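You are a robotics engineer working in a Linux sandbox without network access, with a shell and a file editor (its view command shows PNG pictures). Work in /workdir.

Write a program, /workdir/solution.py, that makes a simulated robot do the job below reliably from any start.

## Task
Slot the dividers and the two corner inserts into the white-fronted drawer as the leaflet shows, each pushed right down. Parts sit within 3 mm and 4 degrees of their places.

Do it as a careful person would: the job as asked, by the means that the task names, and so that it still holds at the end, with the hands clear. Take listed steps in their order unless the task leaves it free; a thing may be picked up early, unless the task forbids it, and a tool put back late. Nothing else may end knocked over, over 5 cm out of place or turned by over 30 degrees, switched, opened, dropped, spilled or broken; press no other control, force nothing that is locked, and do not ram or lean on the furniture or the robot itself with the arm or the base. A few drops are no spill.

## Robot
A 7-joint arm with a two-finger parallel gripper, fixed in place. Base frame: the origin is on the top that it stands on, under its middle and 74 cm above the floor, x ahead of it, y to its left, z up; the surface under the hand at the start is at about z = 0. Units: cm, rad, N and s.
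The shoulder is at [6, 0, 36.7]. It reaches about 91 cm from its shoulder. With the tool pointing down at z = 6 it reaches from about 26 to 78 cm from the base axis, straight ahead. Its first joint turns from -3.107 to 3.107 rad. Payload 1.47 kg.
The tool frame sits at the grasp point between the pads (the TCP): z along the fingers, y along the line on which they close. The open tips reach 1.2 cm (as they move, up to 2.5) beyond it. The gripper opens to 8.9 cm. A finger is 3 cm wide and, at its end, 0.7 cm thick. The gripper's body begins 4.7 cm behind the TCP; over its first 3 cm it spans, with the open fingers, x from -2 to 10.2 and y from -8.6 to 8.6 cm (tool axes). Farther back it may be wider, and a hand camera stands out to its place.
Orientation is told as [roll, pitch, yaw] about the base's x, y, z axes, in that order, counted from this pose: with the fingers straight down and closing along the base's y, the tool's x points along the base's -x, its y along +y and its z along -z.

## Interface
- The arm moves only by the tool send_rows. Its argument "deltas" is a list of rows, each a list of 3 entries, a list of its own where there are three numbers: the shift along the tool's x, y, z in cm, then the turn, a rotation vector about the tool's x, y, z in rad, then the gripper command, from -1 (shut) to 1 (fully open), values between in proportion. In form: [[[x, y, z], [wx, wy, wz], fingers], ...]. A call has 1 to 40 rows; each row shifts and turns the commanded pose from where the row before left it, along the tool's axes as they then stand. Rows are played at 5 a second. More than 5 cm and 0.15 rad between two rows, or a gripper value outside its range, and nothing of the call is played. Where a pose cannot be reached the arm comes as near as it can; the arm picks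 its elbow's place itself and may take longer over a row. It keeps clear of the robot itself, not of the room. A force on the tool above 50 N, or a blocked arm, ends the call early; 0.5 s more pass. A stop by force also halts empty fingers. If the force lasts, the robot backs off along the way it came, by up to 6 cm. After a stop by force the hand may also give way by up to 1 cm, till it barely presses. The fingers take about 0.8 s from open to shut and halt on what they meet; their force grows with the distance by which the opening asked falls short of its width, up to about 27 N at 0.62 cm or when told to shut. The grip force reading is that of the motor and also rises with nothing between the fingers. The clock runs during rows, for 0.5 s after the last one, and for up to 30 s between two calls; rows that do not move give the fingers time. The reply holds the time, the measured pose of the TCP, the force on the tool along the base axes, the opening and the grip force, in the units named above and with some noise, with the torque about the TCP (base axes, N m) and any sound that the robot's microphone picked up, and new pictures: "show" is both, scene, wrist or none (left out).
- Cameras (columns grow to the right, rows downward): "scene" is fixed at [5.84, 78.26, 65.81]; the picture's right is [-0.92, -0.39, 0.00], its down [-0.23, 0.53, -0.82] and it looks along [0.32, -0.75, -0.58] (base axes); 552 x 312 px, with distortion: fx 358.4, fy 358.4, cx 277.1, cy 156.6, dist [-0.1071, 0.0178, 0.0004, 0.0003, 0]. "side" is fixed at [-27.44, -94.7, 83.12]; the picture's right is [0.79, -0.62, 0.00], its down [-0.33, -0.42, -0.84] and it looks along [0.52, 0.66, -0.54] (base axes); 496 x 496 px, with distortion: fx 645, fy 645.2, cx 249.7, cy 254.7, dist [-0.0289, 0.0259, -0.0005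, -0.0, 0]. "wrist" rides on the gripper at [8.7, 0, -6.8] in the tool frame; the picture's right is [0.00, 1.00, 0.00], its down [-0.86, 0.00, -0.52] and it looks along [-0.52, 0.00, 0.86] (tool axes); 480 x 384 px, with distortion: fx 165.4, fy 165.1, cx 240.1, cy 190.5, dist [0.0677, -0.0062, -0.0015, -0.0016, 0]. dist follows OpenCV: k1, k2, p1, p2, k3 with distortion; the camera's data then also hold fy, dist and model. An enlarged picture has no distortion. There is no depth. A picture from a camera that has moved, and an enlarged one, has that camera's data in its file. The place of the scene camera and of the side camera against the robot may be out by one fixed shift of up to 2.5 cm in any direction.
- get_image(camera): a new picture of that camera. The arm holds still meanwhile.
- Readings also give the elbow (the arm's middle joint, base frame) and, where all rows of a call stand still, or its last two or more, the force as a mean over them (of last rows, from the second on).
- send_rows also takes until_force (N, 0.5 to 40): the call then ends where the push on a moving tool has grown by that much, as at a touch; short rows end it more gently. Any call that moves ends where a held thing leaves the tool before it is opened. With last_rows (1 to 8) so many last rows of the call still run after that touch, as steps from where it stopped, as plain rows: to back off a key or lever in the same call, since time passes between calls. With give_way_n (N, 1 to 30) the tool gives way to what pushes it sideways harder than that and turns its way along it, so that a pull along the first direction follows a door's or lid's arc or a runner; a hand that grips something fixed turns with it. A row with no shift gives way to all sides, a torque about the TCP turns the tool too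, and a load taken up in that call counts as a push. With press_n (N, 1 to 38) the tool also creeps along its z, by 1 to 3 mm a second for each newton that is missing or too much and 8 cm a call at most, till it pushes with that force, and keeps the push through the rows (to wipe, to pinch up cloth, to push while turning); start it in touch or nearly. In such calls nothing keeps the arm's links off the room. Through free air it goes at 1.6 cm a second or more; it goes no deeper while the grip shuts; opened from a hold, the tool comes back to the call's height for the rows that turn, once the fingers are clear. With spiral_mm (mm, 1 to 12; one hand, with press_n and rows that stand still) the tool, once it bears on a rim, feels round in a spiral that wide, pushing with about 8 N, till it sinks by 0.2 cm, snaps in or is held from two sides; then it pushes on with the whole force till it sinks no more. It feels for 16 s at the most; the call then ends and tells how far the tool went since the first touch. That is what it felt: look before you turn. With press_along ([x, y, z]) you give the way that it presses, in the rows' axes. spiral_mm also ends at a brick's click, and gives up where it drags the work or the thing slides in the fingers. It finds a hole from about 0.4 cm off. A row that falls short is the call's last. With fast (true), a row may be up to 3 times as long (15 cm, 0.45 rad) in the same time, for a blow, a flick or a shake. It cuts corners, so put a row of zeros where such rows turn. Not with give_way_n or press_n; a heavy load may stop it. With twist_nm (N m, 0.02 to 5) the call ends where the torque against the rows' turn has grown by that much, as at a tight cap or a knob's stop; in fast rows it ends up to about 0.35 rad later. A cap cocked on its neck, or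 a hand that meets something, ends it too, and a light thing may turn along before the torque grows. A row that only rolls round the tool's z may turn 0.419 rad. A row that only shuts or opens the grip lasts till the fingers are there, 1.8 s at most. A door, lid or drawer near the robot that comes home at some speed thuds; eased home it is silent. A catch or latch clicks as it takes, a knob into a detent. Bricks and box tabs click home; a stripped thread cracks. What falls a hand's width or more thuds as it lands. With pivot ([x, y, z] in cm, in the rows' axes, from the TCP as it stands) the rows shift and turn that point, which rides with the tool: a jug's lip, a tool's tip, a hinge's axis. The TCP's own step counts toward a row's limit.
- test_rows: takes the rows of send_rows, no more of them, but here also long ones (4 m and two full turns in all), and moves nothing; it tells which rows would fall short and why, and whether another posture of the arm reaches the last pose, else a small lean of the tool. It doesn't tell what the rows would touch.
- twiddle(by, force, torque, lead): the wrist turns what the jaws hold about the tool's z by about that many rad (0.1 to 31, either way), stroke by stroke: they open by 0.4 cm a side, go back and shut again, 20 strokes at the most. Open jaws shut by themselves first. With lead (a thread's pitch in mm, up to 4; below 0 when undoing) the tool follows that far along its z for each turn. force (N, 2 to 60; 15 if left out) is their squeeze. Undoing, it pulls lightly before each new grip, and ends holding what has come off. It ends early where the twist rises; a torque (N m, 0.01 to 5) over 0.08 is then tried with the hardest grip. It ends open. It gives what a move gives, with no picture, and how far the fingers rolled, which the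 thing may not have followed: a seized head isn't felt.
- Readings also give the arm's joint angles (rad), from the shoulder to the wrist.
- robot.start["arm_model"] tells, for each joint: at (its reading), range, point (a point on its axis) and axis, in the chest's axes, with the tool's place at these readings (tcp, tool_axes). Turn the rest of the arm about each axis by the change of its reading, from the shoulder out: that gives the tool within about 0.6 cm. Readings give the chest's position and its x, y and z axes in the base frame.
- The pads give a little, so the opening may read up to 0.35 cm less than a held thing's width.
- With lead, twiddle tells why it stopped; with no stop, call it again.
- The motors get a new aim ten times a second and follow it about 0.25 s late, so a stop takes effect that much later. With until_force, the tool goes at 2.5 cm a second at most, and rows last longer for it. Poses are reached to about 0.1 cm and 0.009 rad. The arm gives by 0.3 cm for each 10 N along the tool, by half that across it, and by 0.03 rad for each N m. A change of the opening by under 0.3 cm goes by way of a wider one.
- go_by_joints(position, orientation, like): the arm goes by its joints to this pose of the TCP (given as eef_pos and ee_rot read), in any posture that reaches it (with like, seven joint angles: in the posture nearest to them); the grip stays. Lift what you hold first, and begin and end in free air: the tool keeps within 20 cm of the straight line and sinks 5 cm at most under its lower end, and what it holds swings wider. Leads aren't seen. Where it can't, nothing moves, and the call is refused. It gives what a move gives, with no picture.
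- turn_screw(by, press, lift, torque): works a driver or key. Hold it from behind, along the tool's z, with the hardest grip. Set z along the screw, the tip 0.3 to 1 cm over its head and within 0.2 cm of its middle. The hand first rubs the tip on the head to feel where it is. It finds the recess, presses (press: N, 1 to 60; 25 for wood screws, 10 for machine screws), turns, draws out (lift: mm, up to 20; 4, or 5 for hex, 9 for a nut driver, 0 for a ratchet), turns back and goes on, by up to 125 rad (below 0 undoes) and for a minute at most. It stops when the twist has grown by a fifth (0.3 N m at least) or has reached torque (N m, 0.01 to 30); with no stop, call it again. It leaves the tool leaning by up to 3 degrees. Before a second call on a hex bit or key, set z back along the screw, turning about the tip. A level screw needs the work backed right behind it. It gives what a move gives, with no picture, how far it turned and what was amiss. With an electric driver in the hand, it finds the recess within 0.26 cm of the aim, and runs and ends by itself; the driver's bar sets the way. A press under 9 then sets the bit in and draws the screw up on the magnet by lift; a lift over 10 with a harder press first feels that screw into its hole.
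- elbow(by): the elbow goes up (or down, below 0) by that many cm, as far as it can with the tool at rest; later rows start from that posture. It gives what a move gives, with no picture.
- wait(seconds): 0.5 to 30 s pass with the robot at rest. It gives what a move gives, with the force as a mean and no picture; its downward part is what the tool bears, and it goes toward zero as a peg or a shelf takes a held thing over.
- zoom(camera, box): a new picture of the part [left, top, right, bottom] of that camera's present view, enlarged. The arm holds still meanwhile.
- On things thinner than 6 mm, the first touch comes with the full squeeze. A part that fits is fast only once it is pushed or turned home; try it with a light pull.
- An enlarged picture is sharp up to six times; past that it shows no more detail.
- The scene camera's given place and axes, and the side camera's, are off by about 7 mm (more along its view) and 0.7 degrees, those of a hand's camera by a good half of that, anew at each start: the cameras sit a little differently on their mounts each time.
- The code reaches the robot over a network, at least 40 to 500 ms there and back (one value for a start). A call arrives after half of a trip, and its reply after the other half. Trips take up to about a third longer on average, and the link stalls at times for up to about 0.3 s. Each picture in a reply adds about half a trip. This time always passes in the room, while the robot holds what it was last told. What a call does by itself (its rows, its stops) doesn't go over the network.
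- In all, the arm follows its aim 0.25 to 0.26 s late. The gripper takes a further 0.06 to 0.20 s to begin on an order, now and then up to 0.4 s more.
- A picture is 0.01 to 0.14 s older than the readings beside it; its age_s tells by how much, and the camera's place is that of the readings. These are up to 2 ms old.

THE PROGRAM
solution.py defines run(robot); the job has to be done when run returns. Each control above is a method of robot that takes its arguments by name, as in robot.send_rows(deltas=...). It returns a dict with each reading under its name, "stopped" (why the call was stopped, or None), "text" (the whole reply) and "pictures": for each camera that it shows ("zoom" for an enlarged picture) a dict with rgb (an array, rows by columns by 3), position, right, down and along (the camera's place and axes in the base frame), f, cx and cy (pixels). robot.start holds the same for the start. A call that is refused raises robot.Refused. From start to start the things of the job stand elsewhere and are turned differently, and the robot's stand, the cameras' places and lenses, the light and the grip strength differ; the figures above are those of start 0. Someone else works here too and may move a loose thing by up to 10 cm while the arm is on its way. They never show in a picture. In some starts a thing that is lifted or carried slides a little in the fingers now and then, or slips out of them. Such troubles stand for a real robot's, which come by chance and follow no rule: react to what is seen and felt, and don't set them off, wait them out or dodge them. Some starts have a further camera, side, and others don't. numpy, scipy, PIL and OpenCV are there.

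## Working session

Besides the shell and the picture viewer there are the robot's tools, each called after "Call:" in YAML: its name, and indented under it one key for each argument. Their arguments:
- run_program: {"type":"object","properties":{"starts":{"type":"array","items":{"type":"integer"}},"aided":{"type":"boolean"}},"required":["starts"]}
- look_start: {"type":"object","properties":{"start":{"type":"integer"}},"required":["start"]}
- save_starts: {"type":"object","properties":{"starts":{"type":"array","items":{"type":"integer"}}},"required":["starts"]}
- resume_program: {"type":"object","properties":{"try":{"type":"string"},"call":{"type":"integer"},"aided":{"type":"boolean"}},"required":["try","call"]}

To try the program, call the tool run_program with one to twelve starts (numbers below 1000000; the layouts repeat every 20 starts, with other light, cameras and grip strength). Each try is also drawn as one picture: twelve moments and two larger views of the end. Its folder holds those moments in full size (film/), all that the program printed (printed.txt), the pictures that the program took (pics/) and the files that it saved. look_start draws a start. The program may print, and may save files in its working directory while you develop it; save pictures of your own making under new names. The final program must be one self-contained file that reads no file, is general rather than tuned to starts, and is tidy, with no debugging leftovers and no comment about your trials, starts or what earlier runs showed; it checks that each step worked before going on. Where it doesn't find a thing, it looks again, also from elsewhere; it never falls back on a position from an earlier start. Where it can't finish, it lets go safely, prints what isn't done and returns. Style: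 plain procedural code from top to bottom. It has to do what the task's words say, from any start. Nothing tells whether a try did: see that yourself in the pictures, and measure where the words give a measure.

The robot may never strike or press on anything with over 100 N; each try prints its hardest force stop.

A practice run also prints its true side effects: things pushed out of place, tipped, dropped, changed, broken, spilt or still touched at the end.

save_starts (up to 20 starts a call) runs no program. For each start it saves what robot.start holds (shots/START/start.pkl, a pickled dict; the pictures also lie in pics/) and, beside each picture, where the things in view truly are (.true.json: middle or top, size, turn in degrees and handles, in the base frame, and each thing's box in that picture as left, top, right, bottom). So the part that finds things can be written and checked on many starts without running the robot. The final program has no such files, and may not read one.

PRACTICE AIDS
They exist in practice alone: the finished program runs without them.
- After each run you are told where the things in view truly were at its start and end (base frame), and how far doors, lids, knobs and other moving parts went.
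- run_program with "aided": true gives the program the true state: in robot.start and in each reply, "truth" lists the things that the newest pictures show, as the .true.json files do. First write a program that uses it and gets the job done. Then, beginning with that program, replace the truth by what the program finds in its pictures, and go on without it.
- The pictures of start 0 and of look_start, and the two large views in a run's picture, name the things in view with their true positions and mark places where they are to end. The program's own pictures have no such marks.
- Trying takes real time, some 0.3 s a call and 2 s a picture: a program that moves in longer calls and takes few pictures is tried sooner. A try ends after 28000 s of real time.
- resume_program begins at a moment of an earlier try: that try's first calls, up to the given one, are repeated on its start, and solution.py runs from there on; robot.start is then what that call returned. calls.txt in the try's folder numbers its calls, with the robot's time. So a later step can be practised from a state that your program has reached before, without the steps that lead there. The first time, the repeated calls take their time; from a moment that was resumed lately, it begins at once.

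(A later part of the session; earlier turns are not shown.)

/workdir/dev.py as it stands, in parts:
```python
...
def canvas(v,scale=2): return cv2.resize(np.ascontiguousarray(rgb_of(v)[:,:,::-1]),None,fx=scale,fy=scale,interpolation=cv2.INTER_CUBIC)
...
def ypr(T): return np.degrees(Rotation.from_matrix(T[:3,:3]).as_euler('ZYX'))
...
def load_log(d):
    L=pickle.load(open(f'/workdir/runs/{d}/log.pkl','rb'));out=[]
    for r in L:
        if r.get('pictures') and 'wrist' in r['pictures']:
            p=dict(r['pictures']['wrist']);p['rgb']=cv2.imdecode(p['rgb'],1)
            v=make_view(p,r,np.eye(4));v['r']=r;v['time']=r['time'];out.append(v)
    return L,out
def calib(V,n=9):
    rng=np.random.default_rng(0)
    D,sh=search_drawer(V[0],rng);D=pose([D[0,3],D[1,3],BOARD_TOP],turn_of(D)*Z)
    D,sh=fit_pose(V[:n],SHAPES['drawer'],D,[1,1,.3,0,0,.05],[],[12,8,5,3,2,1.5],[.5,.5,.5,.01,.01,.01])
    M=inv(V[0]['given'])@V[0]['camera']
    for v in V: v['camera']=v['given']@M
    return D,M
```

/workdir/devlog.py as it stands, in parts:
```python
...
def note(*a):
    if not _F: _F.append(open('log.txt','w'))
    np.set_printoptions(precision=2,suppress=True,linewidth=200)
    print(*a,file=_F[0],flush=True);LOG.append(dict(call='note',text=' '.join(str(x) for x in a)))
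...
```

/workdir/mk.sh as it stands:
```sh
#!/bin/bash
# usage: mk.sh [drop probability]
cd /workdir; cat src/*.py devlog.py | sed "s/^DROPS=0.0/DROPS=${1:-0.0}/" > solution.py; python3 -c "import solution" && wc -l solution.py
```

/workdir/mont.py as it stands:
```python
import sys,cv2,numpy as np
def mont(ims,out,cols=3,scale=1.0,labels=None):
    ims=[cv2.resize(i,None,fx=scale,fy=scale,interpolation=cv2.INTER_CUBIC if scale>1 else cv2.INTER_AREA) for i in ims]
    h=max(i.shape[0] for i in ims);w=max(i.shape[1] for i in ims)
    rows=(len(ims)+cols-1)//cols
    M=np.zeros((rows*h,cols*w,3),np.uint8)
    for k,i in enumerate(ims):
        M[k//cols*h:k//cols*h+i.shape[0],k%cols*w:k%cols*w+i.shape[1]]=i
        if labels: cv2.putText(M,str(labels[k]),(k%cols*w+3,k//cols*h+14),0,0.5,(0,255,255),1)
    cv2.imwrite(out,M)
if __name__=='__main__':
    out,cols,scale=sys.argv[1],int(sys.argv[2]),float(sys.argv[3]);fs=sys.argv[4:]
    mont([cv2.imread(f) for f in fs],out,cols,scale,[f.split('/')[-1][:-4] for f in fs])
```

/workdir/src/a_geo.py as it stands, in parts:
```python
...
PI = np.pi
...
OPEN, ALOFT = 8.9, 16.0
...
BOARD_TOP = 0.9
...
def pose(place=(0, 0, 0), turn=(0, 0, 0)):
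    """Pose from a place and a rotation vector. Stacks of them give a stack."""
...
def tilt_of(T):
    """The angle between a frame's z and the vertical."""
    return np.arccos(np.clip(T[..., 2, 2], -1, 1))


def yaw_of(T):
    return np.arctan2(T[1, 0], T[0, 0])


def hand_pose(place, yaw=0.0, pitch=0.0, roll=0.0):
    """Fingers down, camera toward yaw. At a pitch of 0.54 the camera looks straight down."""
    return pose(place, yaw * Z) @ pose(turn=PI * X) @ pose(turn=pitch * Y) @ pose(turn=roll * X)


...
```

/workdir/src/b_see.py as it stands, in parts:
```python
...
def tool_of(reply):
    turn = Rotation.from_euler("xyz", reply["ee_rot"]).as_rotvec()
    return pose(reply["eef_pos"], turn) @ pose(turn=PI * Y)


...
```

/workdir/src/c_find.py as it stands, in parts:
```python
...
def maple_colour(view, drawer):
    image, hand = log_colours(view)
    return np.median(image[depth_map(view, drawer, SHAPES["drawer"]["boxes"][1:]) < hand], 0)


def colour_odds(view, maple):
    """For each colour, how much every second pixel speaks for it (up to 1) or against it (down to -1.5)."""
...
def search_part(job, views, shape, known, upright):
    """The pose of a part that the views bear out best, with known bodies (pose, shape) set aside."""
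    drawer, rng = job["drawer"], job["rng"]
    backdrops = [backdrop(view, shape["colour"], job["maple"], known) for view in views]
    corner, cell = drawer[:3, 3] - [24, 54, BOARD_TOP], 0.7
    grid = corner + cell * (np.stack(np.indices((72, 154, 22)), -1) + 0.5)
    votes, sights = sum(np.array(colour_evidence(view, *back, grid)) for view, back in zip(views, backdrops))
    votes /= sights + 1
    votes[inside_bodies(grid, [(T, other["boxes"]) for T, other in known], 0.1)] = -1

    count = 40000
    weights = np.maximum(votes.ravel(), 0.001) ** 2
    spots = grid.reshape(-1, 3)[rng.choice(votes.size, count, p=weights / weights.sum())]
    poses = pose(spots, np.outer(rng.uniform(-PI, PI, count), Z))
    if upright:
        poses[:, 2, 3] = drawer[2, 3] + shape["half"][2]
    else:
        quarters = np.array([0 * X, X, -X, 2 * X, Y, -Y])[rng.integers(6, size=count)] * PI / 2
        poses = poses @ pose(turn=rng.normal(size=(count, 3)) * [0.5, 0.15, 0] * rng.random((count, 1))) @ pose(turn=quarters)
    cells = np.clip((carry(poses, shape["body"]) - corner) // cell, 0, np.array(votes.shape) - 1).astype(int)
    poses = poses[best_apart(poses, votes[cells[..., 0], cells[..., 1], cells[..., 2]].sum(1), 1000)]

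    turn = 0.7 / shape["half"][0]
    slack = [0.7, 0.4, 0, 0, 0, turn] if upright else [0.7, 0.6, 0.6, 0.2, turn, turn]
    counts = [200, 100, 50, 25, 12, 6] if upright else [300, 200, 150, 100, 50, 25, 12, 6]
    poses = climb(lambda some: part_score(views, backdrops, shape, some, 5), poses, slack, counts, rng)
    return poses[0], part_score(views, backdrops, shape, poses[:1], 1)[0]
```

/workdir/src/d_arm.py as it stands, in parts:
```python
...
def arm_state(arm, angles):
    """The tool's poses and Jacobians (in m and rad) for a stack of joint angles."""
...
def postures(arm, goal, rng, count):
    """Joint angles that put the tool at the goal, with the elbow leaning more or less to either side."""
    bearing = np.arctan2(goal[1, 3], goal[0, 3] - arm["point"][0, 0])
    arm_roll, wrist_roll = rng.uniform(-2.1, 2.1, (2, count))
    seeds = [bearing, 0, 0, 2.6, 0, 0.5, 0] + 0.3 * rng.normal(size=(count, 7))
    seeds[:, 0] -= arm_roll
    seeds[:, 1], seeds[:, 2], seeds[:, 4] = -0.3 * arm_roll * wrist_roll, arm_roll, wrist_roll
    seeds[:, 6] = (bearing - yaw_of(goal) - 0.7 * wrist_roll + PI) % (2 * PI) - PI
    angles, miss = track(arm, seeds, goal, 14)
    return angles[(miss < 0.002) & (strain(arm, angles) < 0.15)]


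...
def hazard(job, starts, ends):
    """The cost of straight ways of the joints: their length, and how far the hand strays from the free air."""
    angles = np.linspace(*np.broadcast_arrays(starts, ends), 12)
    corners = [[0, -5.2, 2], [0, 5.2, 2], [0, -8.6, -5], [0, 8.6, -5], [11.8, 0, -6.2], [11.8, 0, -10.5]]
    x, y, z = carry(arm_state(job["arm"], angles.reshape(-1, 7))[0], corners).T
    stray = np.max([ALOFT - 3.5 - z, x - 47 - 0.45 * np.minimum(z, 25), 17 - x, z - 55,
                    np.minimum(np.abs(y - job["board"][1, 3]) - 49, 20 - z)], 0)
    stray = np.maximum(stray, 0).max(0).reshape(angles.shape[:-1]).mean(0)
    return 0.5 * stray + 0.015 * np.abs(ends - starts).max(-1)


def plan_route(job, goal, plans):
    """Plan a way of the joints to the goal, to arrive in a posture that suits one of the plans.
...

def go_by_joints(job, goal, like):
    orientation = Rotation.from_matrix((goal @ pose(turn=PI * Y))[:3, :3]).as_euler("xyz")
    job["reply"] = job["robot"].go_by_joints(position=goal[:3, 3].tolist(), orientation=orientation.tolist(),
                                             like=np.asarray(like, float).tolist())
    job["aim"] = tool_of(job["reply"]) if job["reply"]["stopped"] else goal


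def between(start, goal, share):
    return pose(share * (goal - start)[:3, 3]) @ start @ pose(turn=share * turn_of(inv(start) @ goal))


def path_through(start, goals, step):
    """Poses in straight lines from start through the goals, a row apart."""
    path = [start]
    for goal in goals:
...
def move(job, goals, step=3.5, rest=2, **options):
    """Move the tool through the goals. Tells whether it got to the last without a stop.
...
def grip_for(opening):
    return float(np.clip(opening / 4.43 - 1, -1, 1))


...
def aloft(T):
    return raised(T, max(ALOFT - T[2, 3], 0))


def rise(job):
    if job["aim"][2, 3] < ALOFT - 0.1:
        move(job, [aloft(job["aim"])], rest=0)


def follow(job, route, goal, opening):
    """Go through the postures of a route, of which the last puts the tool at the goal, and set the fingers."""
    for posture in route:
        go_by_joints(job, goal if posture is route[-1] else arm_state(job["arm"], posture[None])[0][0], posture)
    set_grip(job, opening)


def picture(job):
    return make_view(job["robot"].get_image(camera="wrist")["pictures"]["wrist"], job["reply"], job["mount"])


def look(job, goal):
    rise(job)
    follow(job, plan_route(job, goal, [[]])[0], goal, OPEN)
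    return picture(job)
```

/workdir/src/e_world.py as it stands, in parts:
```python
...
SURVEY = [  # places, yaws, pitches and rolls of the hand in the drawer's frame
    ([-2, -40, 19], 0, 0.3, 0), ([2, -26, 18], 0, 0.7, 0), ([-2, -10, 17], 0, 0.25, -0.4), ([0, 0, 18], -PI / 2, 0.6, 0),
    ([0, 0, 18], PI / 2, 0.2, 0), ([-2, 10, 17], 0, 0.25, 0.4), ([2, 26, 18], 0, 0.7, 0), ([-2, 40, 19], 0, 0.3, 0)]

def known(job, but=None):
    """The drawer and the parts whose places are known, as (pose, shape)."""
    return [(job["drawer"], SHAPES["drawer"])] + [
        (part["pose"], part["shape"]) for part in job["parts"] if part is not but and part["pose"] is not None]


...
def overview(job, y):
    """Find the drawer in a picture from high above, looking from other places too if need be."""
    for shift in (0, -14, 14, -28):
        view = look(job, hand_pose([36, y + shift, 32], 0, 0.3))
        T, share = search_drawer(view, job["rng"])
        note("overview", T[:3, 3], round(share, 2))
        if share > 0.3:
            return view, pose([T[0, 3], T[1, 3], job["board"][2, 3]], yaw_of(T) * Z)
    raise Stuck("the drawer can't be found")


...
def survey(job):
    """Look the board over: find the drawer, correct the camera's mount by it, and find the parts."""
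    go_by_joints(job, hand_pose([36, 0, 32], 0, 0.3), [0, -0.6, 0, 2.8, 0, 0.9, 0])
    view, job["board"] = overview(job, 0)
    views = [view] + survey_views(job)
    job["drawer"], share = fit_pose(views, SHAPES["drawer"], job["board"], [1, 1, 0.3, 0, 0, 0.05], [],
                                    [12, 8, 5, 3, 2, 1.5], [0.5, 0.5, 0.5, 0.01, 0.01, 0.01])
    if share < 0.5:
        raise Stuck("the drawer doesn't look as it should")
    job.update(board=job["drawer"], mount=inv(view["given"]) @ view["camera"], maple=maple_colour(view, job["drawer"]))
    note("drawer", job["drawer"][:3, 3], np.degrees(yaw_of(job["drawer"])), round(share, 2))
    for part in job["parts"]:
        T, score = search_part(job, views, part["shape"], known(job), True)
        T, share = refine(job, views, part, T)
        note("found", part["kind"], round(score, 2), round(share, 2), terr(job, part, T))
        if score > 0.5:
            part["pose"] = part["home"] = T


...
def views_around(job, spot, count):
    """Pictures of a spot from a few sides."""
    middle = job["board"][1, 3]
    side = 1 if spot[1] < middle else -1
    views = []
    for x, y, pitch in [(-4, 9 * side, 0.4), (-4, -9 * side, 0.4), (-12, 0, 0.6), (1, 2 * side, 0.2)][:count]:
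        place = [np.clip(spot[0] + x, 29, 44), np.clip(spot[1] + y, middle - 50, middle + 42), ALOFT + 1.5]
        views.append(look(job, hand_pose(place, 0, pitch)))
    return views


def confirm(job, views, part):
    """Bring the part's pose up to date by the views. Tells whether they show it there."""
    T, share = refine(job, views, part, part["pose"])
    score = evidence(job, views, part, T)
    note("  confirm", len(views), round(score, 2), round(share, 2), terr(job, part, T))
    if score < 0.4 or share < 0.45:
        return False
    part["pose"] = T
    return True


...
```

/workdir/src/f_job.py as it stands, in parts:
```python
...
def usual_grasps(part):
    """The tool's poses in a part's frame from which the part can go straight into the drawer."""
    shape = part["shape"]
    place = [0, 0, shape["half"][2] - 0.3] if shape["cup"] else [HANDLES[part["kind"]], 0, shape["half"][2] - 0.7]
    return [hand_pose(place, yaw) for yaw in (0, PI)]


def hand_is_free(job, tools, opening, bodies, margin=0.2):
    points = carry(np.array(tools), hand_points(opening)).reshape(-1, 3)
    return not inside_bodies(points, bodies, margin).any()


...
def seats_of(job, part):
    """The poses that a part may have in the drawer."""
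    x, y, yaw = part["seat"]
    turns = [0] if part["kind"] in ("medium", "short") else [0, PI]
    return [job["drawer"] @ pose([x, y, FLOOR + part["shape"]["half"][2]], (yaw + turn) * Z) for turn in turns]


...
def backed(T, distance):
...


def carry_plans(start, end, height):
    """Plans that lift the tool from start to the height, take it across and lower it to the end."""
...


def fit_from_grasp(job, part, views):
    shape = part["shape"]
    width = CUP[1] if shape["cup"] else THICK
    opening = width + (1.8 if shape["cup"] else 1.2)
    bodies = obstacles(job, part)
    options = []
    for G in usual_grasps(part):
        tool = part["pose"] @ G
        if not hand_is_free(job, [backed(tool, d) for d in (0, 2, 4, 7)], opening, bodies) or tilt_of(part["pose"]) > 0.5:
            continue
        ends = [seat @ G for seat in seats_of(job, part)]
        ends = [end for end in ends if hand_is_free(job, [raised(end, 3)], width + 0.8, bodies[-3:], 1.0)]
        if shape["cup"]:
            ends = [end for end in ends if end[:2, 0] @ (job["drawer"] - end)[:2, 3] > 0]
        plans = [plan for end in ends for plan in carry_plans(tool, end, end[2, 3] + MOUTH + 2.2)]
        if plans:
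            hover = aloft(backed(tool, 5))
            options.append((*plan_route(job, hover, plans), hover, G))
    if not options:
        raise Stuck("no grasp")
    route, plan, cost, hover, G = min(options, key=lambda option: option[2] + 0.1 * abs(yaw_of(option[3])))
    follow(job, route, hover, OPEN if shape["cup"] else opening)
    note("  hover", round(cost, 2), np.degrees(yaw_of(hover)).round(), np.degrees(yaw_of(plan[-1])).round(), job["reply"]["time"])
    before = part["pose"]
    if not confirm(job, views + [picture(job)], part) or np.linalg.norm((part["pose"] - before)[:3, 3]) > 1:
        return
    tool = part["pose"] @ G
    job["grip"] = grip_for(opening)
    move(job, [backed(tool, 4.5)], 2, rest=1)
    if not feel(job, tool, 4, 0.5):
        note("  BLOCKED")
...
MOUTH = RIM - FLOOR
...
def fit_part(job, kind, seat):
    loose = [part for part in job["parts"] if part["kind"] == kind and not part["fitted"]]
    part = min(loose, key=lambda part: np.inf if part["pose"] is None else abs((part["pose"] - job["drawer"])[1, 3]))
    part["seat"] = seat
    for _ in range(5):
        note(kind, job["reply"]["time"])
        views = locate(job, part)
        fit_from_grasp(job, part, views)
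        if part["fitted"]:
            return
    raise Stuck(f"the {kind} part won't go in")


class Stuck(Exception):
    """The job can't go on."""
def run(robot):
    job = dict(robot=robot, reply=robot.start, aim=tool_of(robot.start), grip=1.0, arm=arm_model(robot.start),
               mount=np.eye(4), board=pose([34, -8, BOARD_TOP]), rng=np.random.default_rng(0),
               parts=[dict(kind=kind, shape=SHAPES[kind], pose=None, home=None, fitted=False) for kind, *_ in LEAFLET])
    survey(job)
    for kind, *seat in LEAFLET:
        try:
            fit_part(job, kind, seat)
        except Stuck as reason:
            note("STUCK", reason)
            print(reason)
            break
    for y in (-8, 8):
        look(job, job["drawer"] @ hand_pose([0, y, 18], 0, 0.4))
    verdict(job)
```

```bash
cd /workdir; python3 - <<'E'
p='/workdir/src/d_arm.py';s=open(p).read()
a=s.index('def follow(');b=s.index('def picture(')
s=s[:a]+'''def travel(job, goal, opening, plans=([],)):
    """Take the empty hand to a goal aloft, in a posture that suits one of the plans for later. Gives that plan."""
    rise(job)
    for _ in range(5):
        route, plan, cost = plan_route(job, goal, plans)
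        for posture in route:
            if not go_by_joints(job, goal if posture is route[-1] else arm_state(job["arm"], posture[None])[0][0], posture):
                job["shunned"].append(posture)
                break
        else:
            break
    job["grip"] = grip_for(opening)
    move(job, [goal], rest=3)
    return plan


'''+s[b:]
s=s.replace("    rise(job)\n    follow(job, plan_route(job, goal, [[]])[0], goal, OPEN)\n","    travel(job, goal, OPEN)\n")
a=s.index('def go_by_joints(');b=s.index('def between(')
s=s[:a]+'''def go_by_joints(job, goal, like):
    """Go to the goal in about that posture. Tells whether the arm got there."""
    orientation = Rotation.from_matrix((goal @ pose(turn=PI * Y))[:3, :3]).as_euler("xyz")
    try:
        job["reply"] = job["robot"].go_by_joints(position=goal[:3, 3].tolist(), orientation=orientation.tolist(),
                                                 like=np.asarray(like, float).tolist())
    except job["robot"].Refused as why:
        note("     ! refused", goal[:3, 3], np.array(like), np.array(job["reply"]["joint angles"]), why)
        return False
    job["aim"] = tool_of(job["reply"]) if job["reply"]["stopped"] else goal
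    return not job["reply"]["stopped"]


'''+s[b:]
s=s.replace('''    return 0.5 * stray + 0.015 * np.abs(ends - starts).max(-1)''','''    shunned = sum(np.exp(-((angles[1:] - posture) ** 2).sum(-1) / 0.1).max(0) for posture in job["shunned"])
    return 0.5 * stray + shunned + 0.015 * np.abs(ends - starts).max(-1)''')
s=s.replace('''"""The cost of straight ways of the joints: their length, and how far the hand strays from the free air."""''','''"""The cost of straight ways of the joints: their length, the hand's straying from free air, refused postures."""''')
s=s.replace("seeds = [bearing, 0, 0, 2.6, 0, 0.5, 0] + 0.3 * rng.normal(size=(count, 7))","seeds = [bearing, 0, 0, 2.6, 0, 0.4, 0] + rng.normal(size=(count, 7)) * [0.3, 0.3, 0, 0.2, 0, 0.6, 0]")
open(p,'w').write(s)
p='/workdir/src/f_job.py';s=open(p).read()
s=s.replace("options.append((*plan_route(job, hover, plans), hover, G))","options.append((plan_route(job, hover, plans)[2] + 0.1 * abs(yaw_of(hover)), plans, hover, G))")
s=s.replace('''    route, plan, cost, hover, G = min(options, key=lambda option: option[2] + 0.1 * abs(yaw_of(option[3])))
    follow(job, route, hover, OPEN if shape["cup"] else opening)
''','''    cost, plans, hover, G = min(options, key=lambda option: option[0])
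    plan = travel(job, hover, OPEN if shape["cup"] else opening, plans)
''')
s=s.replace("rng=np.random.default_rng(0),","rng=np.random.default_rng(0), shunned=[],")
open(p,'w').write(s)
p='/workdir/src/e_world.py';s=open(p).read()
a=s.index('    ([-2, -40');b=s.index('\n\n\ndef known')
s=s[:a]+'''    ([-2, -40, 19], 0, 0.3, 0), ([5, -26, 18], 0, 0.45, 0), ([0, -10, 17], 0, 0.15, -0.4), ([3, 0, 18], -PI / 2, 0.5, 0),
    ([3, 0, 18], PI / 2, 0.2, 0), ([0, 10, 17], 0, 0.15, 0.4), ([5, 26, 18], 0, 0.45, 0), ([-2, 40, 19], 0, 0.3, 0)]'''+s[b:]
s=s.replace("[(-4, 9 * side, 0.4), (-4, -9 * side, 0.4), (-12, 0, 0.6), (1, 2 * side, 0.2)]","[(-4, 9 * side, 0.3), (-4, -9 * side, 0.3), (-11, -2 * side, 0.4), (2, 2 * side, 0.1)]")
s=s.replace("""        place = [np.clip(spot[0] + x, 29, 44), np.clip(spot[1] + y, middle - 50, middle + 42), ALOFT + 1.5]
        views.append(look(job, hand_pose(place, 0, pitch)))""","""        y = np.clip(spot[1] + y, middle - 50, middle + 42)
        x = np.clip(spot[0] + x, max(35 - 0.3 * abs(y), 24), 44)
        views.append(look(job, hand_pose([x, y, ALOFT + 1.5], 0, pitch)))""")
s=s.replace("hand_pose([36, y + shift, 32], 0, 0.3)","hand_pose([38, y + shift, 32], 0, 0.3)").replace("go_by_joints(job, hand_pose([36, 0, 32], 0, 0.3), [0, -0.6, 0, 2.8, 0, 0.9, 0])","go_by_joints(job, hand_pose([38, 0, 32], 0, 0.3), [0, -0.8, 0, 2.8, 0, 0.9, 0])")
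open(p,'w').write(s)
E
./mk.sh
```

```text
1191 solution.py
```

Call:
run_program:
  starts: [19,20]
  aided: true

```text
start 19: the program ran to its end; ended at 212 s after 100 calls; force stops 0; side effects: none; picture: runs/014_start19/film.png
truly, at the start (base frame, cm): lengthwise divider middle [33.5, 4.8, 3.7], turned 0.0 degrees; lengthwise divider middle [33.5, 10.0, 3.7], turned 0.0 degrees; lengthwise divider middle [33.5, 15.2, 3.7], turned 0.0 degrees; long cross divider middle [33.5, -40.8, 3.7], turned 0.0 degrees; medium cross divider middle [26.7, -46.0, 3.7], turned 0.0 degrees; medium cross divider middle [26.7, -51.2, 3.7], turned 0.0 degrees; short cross divider middle [44.0, -46.0, 3.7], turned 0.0 degrees; short cross divider middle [44.0, -51.2, 3.7], turned 0.0 degrees; corner insert middle [37.9, 20.8, 4.0], turned -180.0 degrees; corner insert middle [38.5, -58.2, 4.0], turned 0.0 degrees; drawer leaflet middle [62.6, -19.2, 13.3], turned -89.0 degrees; maple drawer box middle [33.5, -18.0, 5.0], turned -90.0 degrees; drawer job board middle [33.5, -18.0, 1.0], turned -90.0 degrees
truly, at the end (base frame, cm): lengthwise divider middle [33.5, 4.8, 3.7], turned 0.0 degrees; lengthwise divider middle [33.5, 10.0, 3.7], turned 0.0 degrees; lengthwise divider middle [33.5, 15.2, 3.7], turned 0.0 degrees; long cross divider middle [33.5, -40.8, 3.7], turned 0.0 degrees; medium cross divider middle [26.7, -46.0, 3.7], turned 0.0 degrees; medium cross divider middle [26.7, -51.2, 3.7], turned 0.0 degrees; short cross divider middle [44.0, -46.0, 3.7], turned 0.0 degrees; short cross divider middle [44.0, -51.2, 3.7], turned 0.0 degrees; corner insert middle [37.9, 20.8, 4.0], turned -180.0 degrees; corner insert middle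 [38.5, -58.2, 4.0], turned 0.0 degrees; maple drawer box middle [33.5, -18.0, 5.0], turned -90.0 degrees; drawer job board middle [33.5, -18.0, 1.0], turned -90.0 degrees; drawer leaflet middle [62.6, -19.2, 13.3], turned -89.0 degrees
the lengthwise part won't go in

start 20: the program ran to its end; ended at 567 s after 287 calls; force stops 0; side effects: none; picture: runs/014_start20/film.png
truly, at the start (base frame, cm): lengthwise divider middle [33.5, 24.8, 3.7], turned 0.0 degrees; lengthwise divider middle [33.5, 30.0, 3.7], turned 0.0 degrees; lengthwise divider middle [33.5, 35.2, 3.7], turned 0.0 degrees; long cross divider middle [33.5, -20.8, 3.7], turned 0.0 degrees; medium cross divider middle [26.7, -26.0, 3.7], turned 0.0 degrees; medium cross divider middle [26.7, -31.2, 3.7], turned 0.0 degrees; short cross divider middle [44.0, -26.0, 3.7], turned 0.0 degrees; short cross divider middle [44.0, -31.2, 3.7], turned 0.0 degrees; corner insert middle [44.9, 40.7, 4.0], turned -102.0 degrees; corner insert middle [42.2, -37.8, 4.0], turned 118.0 degrees; maple drawer box middle [33.4, 2.0, 5.0], turned -90.0 degrees; drawer job board middle [33.5, 2.0, 1.0], turned -90.0 degrees; drawer leaflet middle [61.8, 2.0, 13.3], turned -90.0 degrees
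truly, at the end (base frame, cm): lengthwise divider middle [34.3, -5.5, 4.5], turned 0.0 degrees; lengthwise divider middle [34.3, 2.0, 4.5], turned 0.0 degrees; lengthwise divider middle [34.3, 9.6, 4.5], turned -180.0 degrees; long cross divider middle [40.3, 2.0, 4.5], turned 90.0 degrees; medium cross divider middle [34.3, 9.0, 4.5], turned -90.0 degrees; medium cross divider middle [28.3, -5.1, 4.5], turned 90.0 degrees; short cross divider middle [28.3, 12.8, 4.5], turned -90.0 degrees; short cross divider middle [44.0, -31.2, 3.7], turned 0.0 degrees; corner insert middle [44.9, 40.7, 4.0], turned -102.0 degrees; corner insert middle [42.2, -37.8, 4.0], turned 118.0 degrees; maple drawer box middle [33.5, 2.0, 5.0], turned -90.0 degrees; drawer job board middle [33.5, 2.0, 1.0], turned -90.0 degrees; drawer leaflet middle [61.8, 2.0, 13.3], turned -90.0 degrees
no grasp
```

```bash
cd /workdir; head -n 34 runs/014_start19/log.txt | cut -c1-200; echo; grep -vE "entry|down|found|drawer" runs/014_start20/log.txt | cut -c1-200 | head -90
```

```text
overview [ 34.31 -18.23   0.53] 0.8
     ! refused [32.27 21.77 19.9 ] [-0.38 -0.96  1.35  2.77  1.12  0.78  0.04] [ 0.24 -0.52  0.55  2.72  1.63  0.22 -0.79] it found no way there; nothing moved
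drawer [ 34.31 -18.03   0.94] 0.019814391852405883 0.86
found lengthwise 0.57 0.67 at [33.5  4.8  3.7] ypr [0 0 0] err [ 0.02 -0.02 -0.01] true yaw 0 tilt 0
found lengthwise 0.55 0.64 at [33.5 15.2  3.7] ypr [0 0 0] err [-0.   -0.02 -0.01] true yaw 0 tilt 0
found lengthwise 0.31 0.27 at [52.5 38.3  3.7] ypr [-147    0    0] err [19.04 23.07 -0.01] true yaw 0 tilt 0
found long 0.75 0.65 at [ 33.5 -40.8   3.7] ypr [0 0 0] err [-0.02 -0.05 -0.01] true yaw 0 tilt 0
found medium 0.68 0.7 at [ 26.7 -46.1   3.7] ypr [0 0 0] err [ 0.01 -0.06 -0.01] true yaw 0 tilt 0
found medium 0.66 0.69 at [ 26.7 -51.2   3.7] ypr [0 0 0] err [-0.01 -0.03 -0.01] true yaw 0 tilt 0
found short 0.7 0.72 at [ 44.  -46.    3.7] ypr [0 0 0] err [-0.02 -0.02 -0.01] true yaw 0 tilt 0
found short 0.64 0.75 at [ 44.  -51.2   3.7] ypr [0 0 0] err [-0.   -0.04 -0.01] true yaw 0 tilt 0
found teal 0.9 0.67 at [ 38.5 -58.    4. ] ypr [-180    0   -4] err [ 0.    0.16 -0.05] true yaw 0 tilt 0
found white 0.88 0.83 at [37.9 20.8  4. ] ypr [-180    0    0] err [0.01 0.01 0.04] true yaw -180 tilt 0
lengthwise 54.1
  confirm 1 0.42 0.76 at [33.5  4.8  3.7] ypr [0 0 0] err [ 0.03 -0.   -0.01] true yaw 0 tilt 0
     ! refused [33.53  4.8  16.  ] [-1.06 -1.15  1.38  2.8   1.25  1.24 -0.7 ] [-0.79 -0.55  0.79  2.67  0.48  0.93 -0.37] it found no way there; nothing moved
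  hover 0.13 -0.0 0.0 109.8
  confirm 2 0.31 0.8 at [33.5  4.8  3.7] ypr [0 0 0] err [ 0.04 -0.01 -0.01] true yaw 0 tilt 0
lengthwise 109.8
  confirm 1 0.41 0.78 at [33.5  4.8  3.7] ypr [0 0 0] err [ 0.03 -0.01 -0.01] true yaw 0 tilt 0
  hover 0.15 -0.0 0.0 131.5
  confirm 2 0.3 0.83 at [33.5  4.8  3.7] ypr [0 0 0] err [ 0.04 -0.02 -0.01] true yaw 0 tilt 0
lengthwise 131.5
  confirm 1 0.41 0.74 at [33.5  4.8  3.7] ypr [0 0 0] err [-0.01  0.   -0.01] true yaw 0 tilt 0
  hover 0.14 -0.0 0.0 152.2
  confirm 2 0.26 0.78 at [33.5  4.8  3.7] ypr [0 0 0] err [ 0.02 -0.03 -0.01] true yaw 0 tilt 0
lengthwise 152.2
  confirm 1 0.4 0.74 at [33.5  4.8  3.7] ypr [0 0 0] err [ 0.    0.01 -0.01] true yaw 0 tilt 0
  hover 0.15 -0.0 0.0 175.3
  confirm 2 0.28 0.77 at [33.5  4.8  3.7] ypr [0 0 0] err [ 0.04 -0.01 -0.01] true yaw 0 tilt 0
lengthwise 175.3
  confirm 1 0.41 0.73 at [33.5  4.8  3.7] ypr [0 0 0] err [ 0.02  0.01 -0.01] true yaw 0 tilt 0
  hover 0.15 -0.0 0.0 198.2
  confirm 2 0.26 0.77 at [33.6  4.8  3.7] ypr [0 0 0] err [ 0.06 -0.01 -0.01] true yaw 0 tilt 0

overview [33.61  2.09  1.2 ] 0.97
lengthwise 59.1
  confirm 1 0.48 0.76 at [33.5 24.9  3.7] ypr [180   0   0] err [-0.03  0.09 -0.02] true yaw 0 tilt 0
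  hover 0.12 -0.0 0.0 110.0
  confirm 2 0.49 0.78 at [33.5 24.9  3.7] ypr [180   0   0] err [-0.03  0.05 -0.02] true yaw 0 tilt 0
  in hand at [34.1 -5.6 12.8] ypr [180   0   0] err [-0.02 -0.06  1.39] true yaw 0 tilt 0
  in hand fit at [33.7 -5.6 12.2] ypr [180  -4   0] err [-0.39 -0.07  0.79] true yaw 0 tilt 0 0.53
  pressed -0.01 140.0
lengthwise 140.0
  confirm 1 0.51 0.76 at [33.5 30.   3.7] ypr [180   0   0] err [-0.04  0.05 -0.02] true yaw 0 tilt 0
  hover 0.11 -0.0 0.0 156.0
  confirm 2 0.49 0.8 at [33.4 30.   3.7] ypr [180   0   0] err [-0.05  0.03 -0.02] true yaw 0 tilt 0
  in hand at [34.2  1.8 12.8] ypr [180   0   0] err [-0.04 -0.    0.02] true yaw 0 tilt 0
  in hand fit at [34.1  1.8 12.9] ypr [180   0   0] err [-0.07 -0.    0.08] true yaw 0 tilt 0 0.77
  pressed -0.04 184.5
lengthwise 184.5
  confirm 1 0.49 0.77 at [33.5 35.3  3.7] ypr [-180    0    0] err [-0.03  0.08 -0.02] true yaw 0 tilt 0
  hover 0.11 0.0 -180.0 204.8
  confirm 2 0.44 0.83 at [33.5 35.2  3.7] ypr [-180    0    0] err [-0.04  0.05 -0.02] true yaw 0 tilt 0
  in hand at [34.2  9.6 12.9] ypr [0 0 0] err [0.05 0.02 0.14] true yaw 180 tilt 0
  in hand fit at [34.1  9.6 12.9] ypr [0 0 0] err [0.01 0.02 0.14] true yaw 180 tilt 0 0.77
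  pressed -0.03 238.7
long 238.7
  confirm 1 0.42 0.78 at [ 33.5 -20.8   3.7] ypr [0 0 0] err [-0.03  0.01 -0.02] true yaw 0 tilt 0
  hover 0.1 0.0 90.0 259.6
  confirm 2 0.4 0.84 at [ 33.5 -20.8   3.7] ypr [0 0 0] err [-0.02  0.02 -0.02] true yaw 0 tilt 0
long 259.6
  confirm 1 0.43 0.8 at [ 33.5 -20.8   3.7] ypr [0 0 0] err [-0.05  0.01 -0.02] true yaw 0 tilt 0
  hover 0.1 0.0 90.0 282.3
  confirm 2 0.37 0.84 at [ 33.5 -20.8   3.7] ypr [0 0 0] err [-0.04  0.01 -0.02] true yaw 0 tilt 0
long 282.3
  confirm 1 0.43 0.79 at [ 33.5 -20.8   3.7] ypr [0 0 0] err [-0.04  0.02 -0.02] true yaw 0 tilt 0
  hover 0.1 0.0 90.0 304.1
  confirm 2 0.37 0.82 at [ 33.5 -20.8   3.7] ypr [0 0 0] err [-0.02  0.03 -0.02] true yaw 0 tilt 0
long 304.1
  confirm 1 0.43 0.76 at [ 33.5 -20.8   3.7] ypr [0 0 0] err [-0.04  0.   -0.02] true yaw 0 tilt 0
  hover 0.1 0.0 90.0 321.9
  confirm 2 0.37 0.82 at [ 33.5 -20.8   3.7] ypr [0 0 0] err [-0.04  0.02 -0.02] true yaw 0 tilt 0
long 321.9
  confirm 1 0.42 0.8 at [ 33.5 -20.8   3.7] ypr [0 0 0] err [-0.02  0.   -0.02] true yaw 0 tilt 0
  hover 0.1 0.0 90.0 342.3
  confirm 2 0.41 0.85 at [ 33.5 -20.8   3.7] ypr [0 0 0] err [-0.    0.01 -0.02] true yaw 0 tilt 0
  in hand at [40.3  2.  12.9] ypr [90  0  0] err [ 0.02 -0.04  0.01] true yaw 90 tilt 0
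  in hand fit at [40.3  2.  13. ] ypr [90  0  0] err [ 0.02 -0.03  0.09] true yaw 90 tilt 0 0.72
  pressed -0.04 375.4
medium 375.4
  confirm 1 0.47 0.75 at [ 26.7 -26.    3.7] ypr [0 0 0] err [ 0.01  0.03 -0.02] true yaw 0 tilt 0
  hover 0.18 -0.0 -90.0 392.5
  confirm 2 0.4 0.79 at [ 26.7 -26.    3.7] ypr [0 0 0] err [ 0.01  0.02 -0.02] true yaw 0 tilt 0
medium 392.5
  confirm 1 0.48 0.75 at [ 26.7 -26.    3.7] ypr [0 0 0] err [-0.01  0.01 -0.02] true yaw 0 tilt 0
  hover 0.18 0.0 -90.0 408.4
  confirm 2 0.43 0.8 at [ 26.7 -26.    3.7] ypr [0 0 0] err [-0.    0.04 -0.02] true yaw 0 tilt 0
  in hand at [34.3  9.2 12.9] ypr [-90   0   0] err [-0.05  0.11  0.07] true yaw -90 tilt 0
  in hand fit at [34.3  9.2 12.8] ypr [-90   1   0] err [-0.05  0.1   0.04] true yaw -90 tilt 0 0.33
  pressed -0.04 438.1
medium 438.1
  confirm 1 0.42 0.81 at [ 26.7 -31.2   3.7] ypr [0 0 0] err [ 0.    0.02 -0.02] true yaw 0 tilt 0
  hover 0.41 0.0 90.0 455.4
  confirm 2 0.39 0.83 at [ 26.7 -31.2   3.7] ypr [0 0 0] err [-0.    0.02 -0.02] true yaw 0 tilt 0
medium 455.4
  confirm 1 0.43 0.82 at [ 26.7 -31.2   3.7] ypr [0 0 0] err [ 0.02  0.05 -0.02] true yaw 0 tilt 0
  hover 0.41 0.0 90.0 471.3
  confirm 2 0.49 0.87 at [ 26.7 -31.2   3.7] ypr [0 0 0] err [ 0.01  0.04 -0.02] true yaw 0 tilt 0
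  in hand at [28.3 -5.  12.9] ypr [90  0  0] err [ 0.03 -0.02  0.16] true yaw 90 tilt 4
  in hand fit at [28.3 -5.  12.9] ypr [90  0  0] err [ 0.03 -0.02  0.21] true yaw 90 tilt 4 0.58
  pressed -0.03 502.3
short 502.3
  confirm 1 0.51 0.84 at [ 44.  -26.    3.7] ypr [0 0 0] err [ 0.01  0.04 -0.02] true yaw 0 tilt 0
  hover 0.22 0.0 -90.0 516.2
  confirm 2 0.53 0.84 at [ 44.  -26.    3.7] ypr [0 0 0] err [ 0.01  0.03 -0.02] true yaw 0 tilt 0
  in hand at [28.3 12.7 12.8] ypr [-90   0   0] err [0.05 0.02 0.15] true yaw -90 tilt 0
  in hand fit at [28.3 12.8 12.8] ypr [-90   2   0] err [0.05 0.08 0.05] true yaw -90 tilt 0 0.38
  pressed -0.04 548.1
short 548.1
  confirm 1 0.5 0.83 at [ 44.  -31.2   3.7] ypr [0 0 0] err [ 0.02  0.02 -0.02] true yaw 0 tilt 0
STUCK no grasp
VERDICT [('short', (array([-5.94, 21.55,  0.02]), 0)), ('teal', (array([ -1.18, -28.43,  -0.83]), 0)), ('white', (array([ 1.46, 27.27, -0.83]), 0))] 566.8
```

```bash
cd /workdir; cat >> dev.py <<'E'
def note(*a): print(*a)
def terr(job,part,T): return 'at %s ypr %s'%(T[:3,3].round(1),ypr(T).round().astype(int))
E
cat > t21.py <<'E'
from dev import *
L,V=load_log(sys.argv[1]);D,M=calib(V);maple=maple_colour(V[0],D);ims=[]
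for i in map(int,sys.argv[3:]):
    v=V[i];o=colour_odds(v,maple)[sys.argv[2]]
    ims+=[canvas(v,1),cv2.resize(cv2.applyColorMap(((o+1.5)/2.5*255).astype(np.uint8),cv2.COLORMAP_JET),None,fx=2,fy=2,interpolation=0)]
mont(ims,'v/a.png',4,0.9)
E
python3 t21.py 014_start19 orange 6 7 8 9
```

```text
(no output)
```

View /workdir/v/a.png

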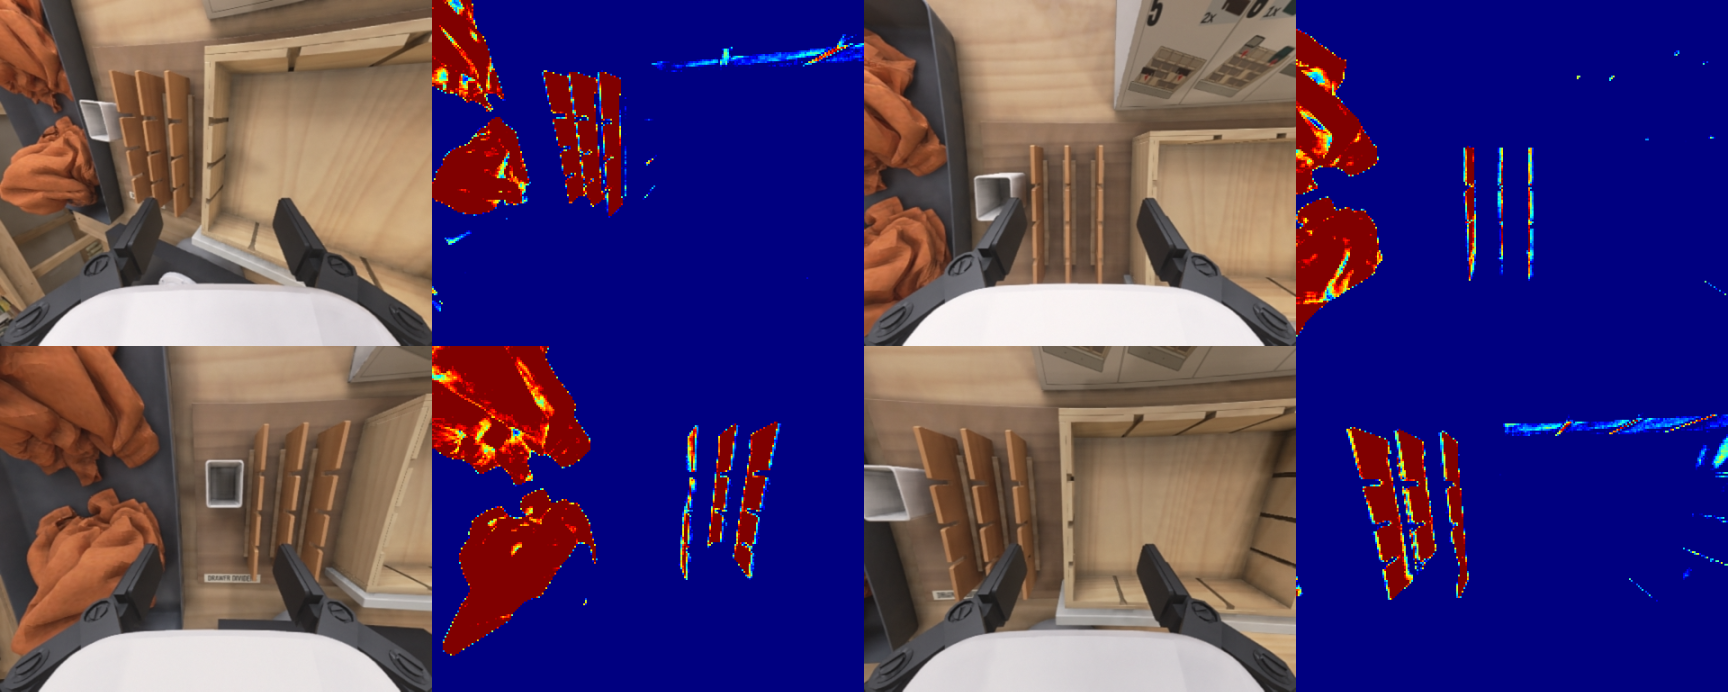

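```bash
cd /workdir; python3 - <<'E'
p='/workdir/src/c_find.py';s=open(p).read()
s=s.replace('''corner, cell = drawer[:3, 3] - [24, 54, BOARD_TOP], 0.7
    grid = corner + cell * (np.stack(np.indices((72, 154, 22)), -1) + 0.5)''','''corner, cell = job["board"][:3, 3] - [22, 47, BOARD_TOP], 0.7
    grid = corner + cell * (np.stack(np.indices((76, 133, 22)), -1) + 0.5)''')
s=s.replace('''    drawer, rng = job["drawer"], job["rng"]
''','''    rng = job["rng"]
''').replace("poses[:, 2, 3] = drawer[2, 3]",'poses[:, 2, 3] = job["board"][2, 3]')
open(p,'w').write(s)
p='/workdir/src/e_world.py';s=open(p).read()
s=s.replace("if score < 0.4 or share < 0.45:","if score < 0.15 or share < 0.5:").replace("        if score > 0.5:\n","        if score > 0.35 and share > 0.45:\n")
open(p,'w').write(s)
p='/workdir/src/f_job.py';s=open(p).read()
a=s.index('    options = []\n');b=s.index('    plan = travel(job, hover')
s=s[:a]+'''    options = []
    for margin, G in [(margin, G) for margin in (0.1, -0.2) for G in sorted(usual_grasps(part), key=lambda G: abs(yaw_of(part["pose"] @ G)))]:
        tool = part["pose"] @ G
        if not hand_is_free(job, [backed(tool, d) for d in (0, 2, 4, 7)], opening, bodies, margin) or tilt_of(part["pose"]) > 0.5:
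            continue
        ends = sorted((seat @ G for seat in seats_of(job, part)), key=lambda end: abs(yaw_of(end)))
        if shape["cup"]:
            ends = [end for end in ends if end[:2, 0] @ (job["drawer"] - end)[:2, 3] > 0]
        plans = carry_plans(tool, ends[0], ends[0][2, 3] + MOUTH + 2.2)
        hover = aloft(backed(tool, 5))
        rise(job)
        options.append((plan_route(job, hover, plans)[2], plans, hover, G))
        if options[-1][0] < 0.5:
            break
    if not options:
        raise Stuck("no grasp")
    cost, plans, hover, G = min(options, key=lambda option: option[0])
'''+s[b:]
s=s.replace('''    ends = sorted((seat @ G for seat in seats_of(job, part)), key=lambda end: abs(yaw_of(end)))''','''    ends = sorted((seat @ G for seat in seats_of(job, part)), key=lambda end: abs(yaw_of(end) - 0.1))''')
s=s.replace('''            print(reason)
            break''','''            print(reason)
            job["part"]["skip"] = True''').replace('if part["kind"] == kind and not part["fitted"]]','if part["kind"] == kind and not part["fitted"] and "skip" not in part]').replace('    part["seat"] = seat\n','    part["seat"] = seat\n    job["part"] = part\n')
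open(p,'w').write(s)
E
./mk.sh
```

```text
1193 solution.py
```

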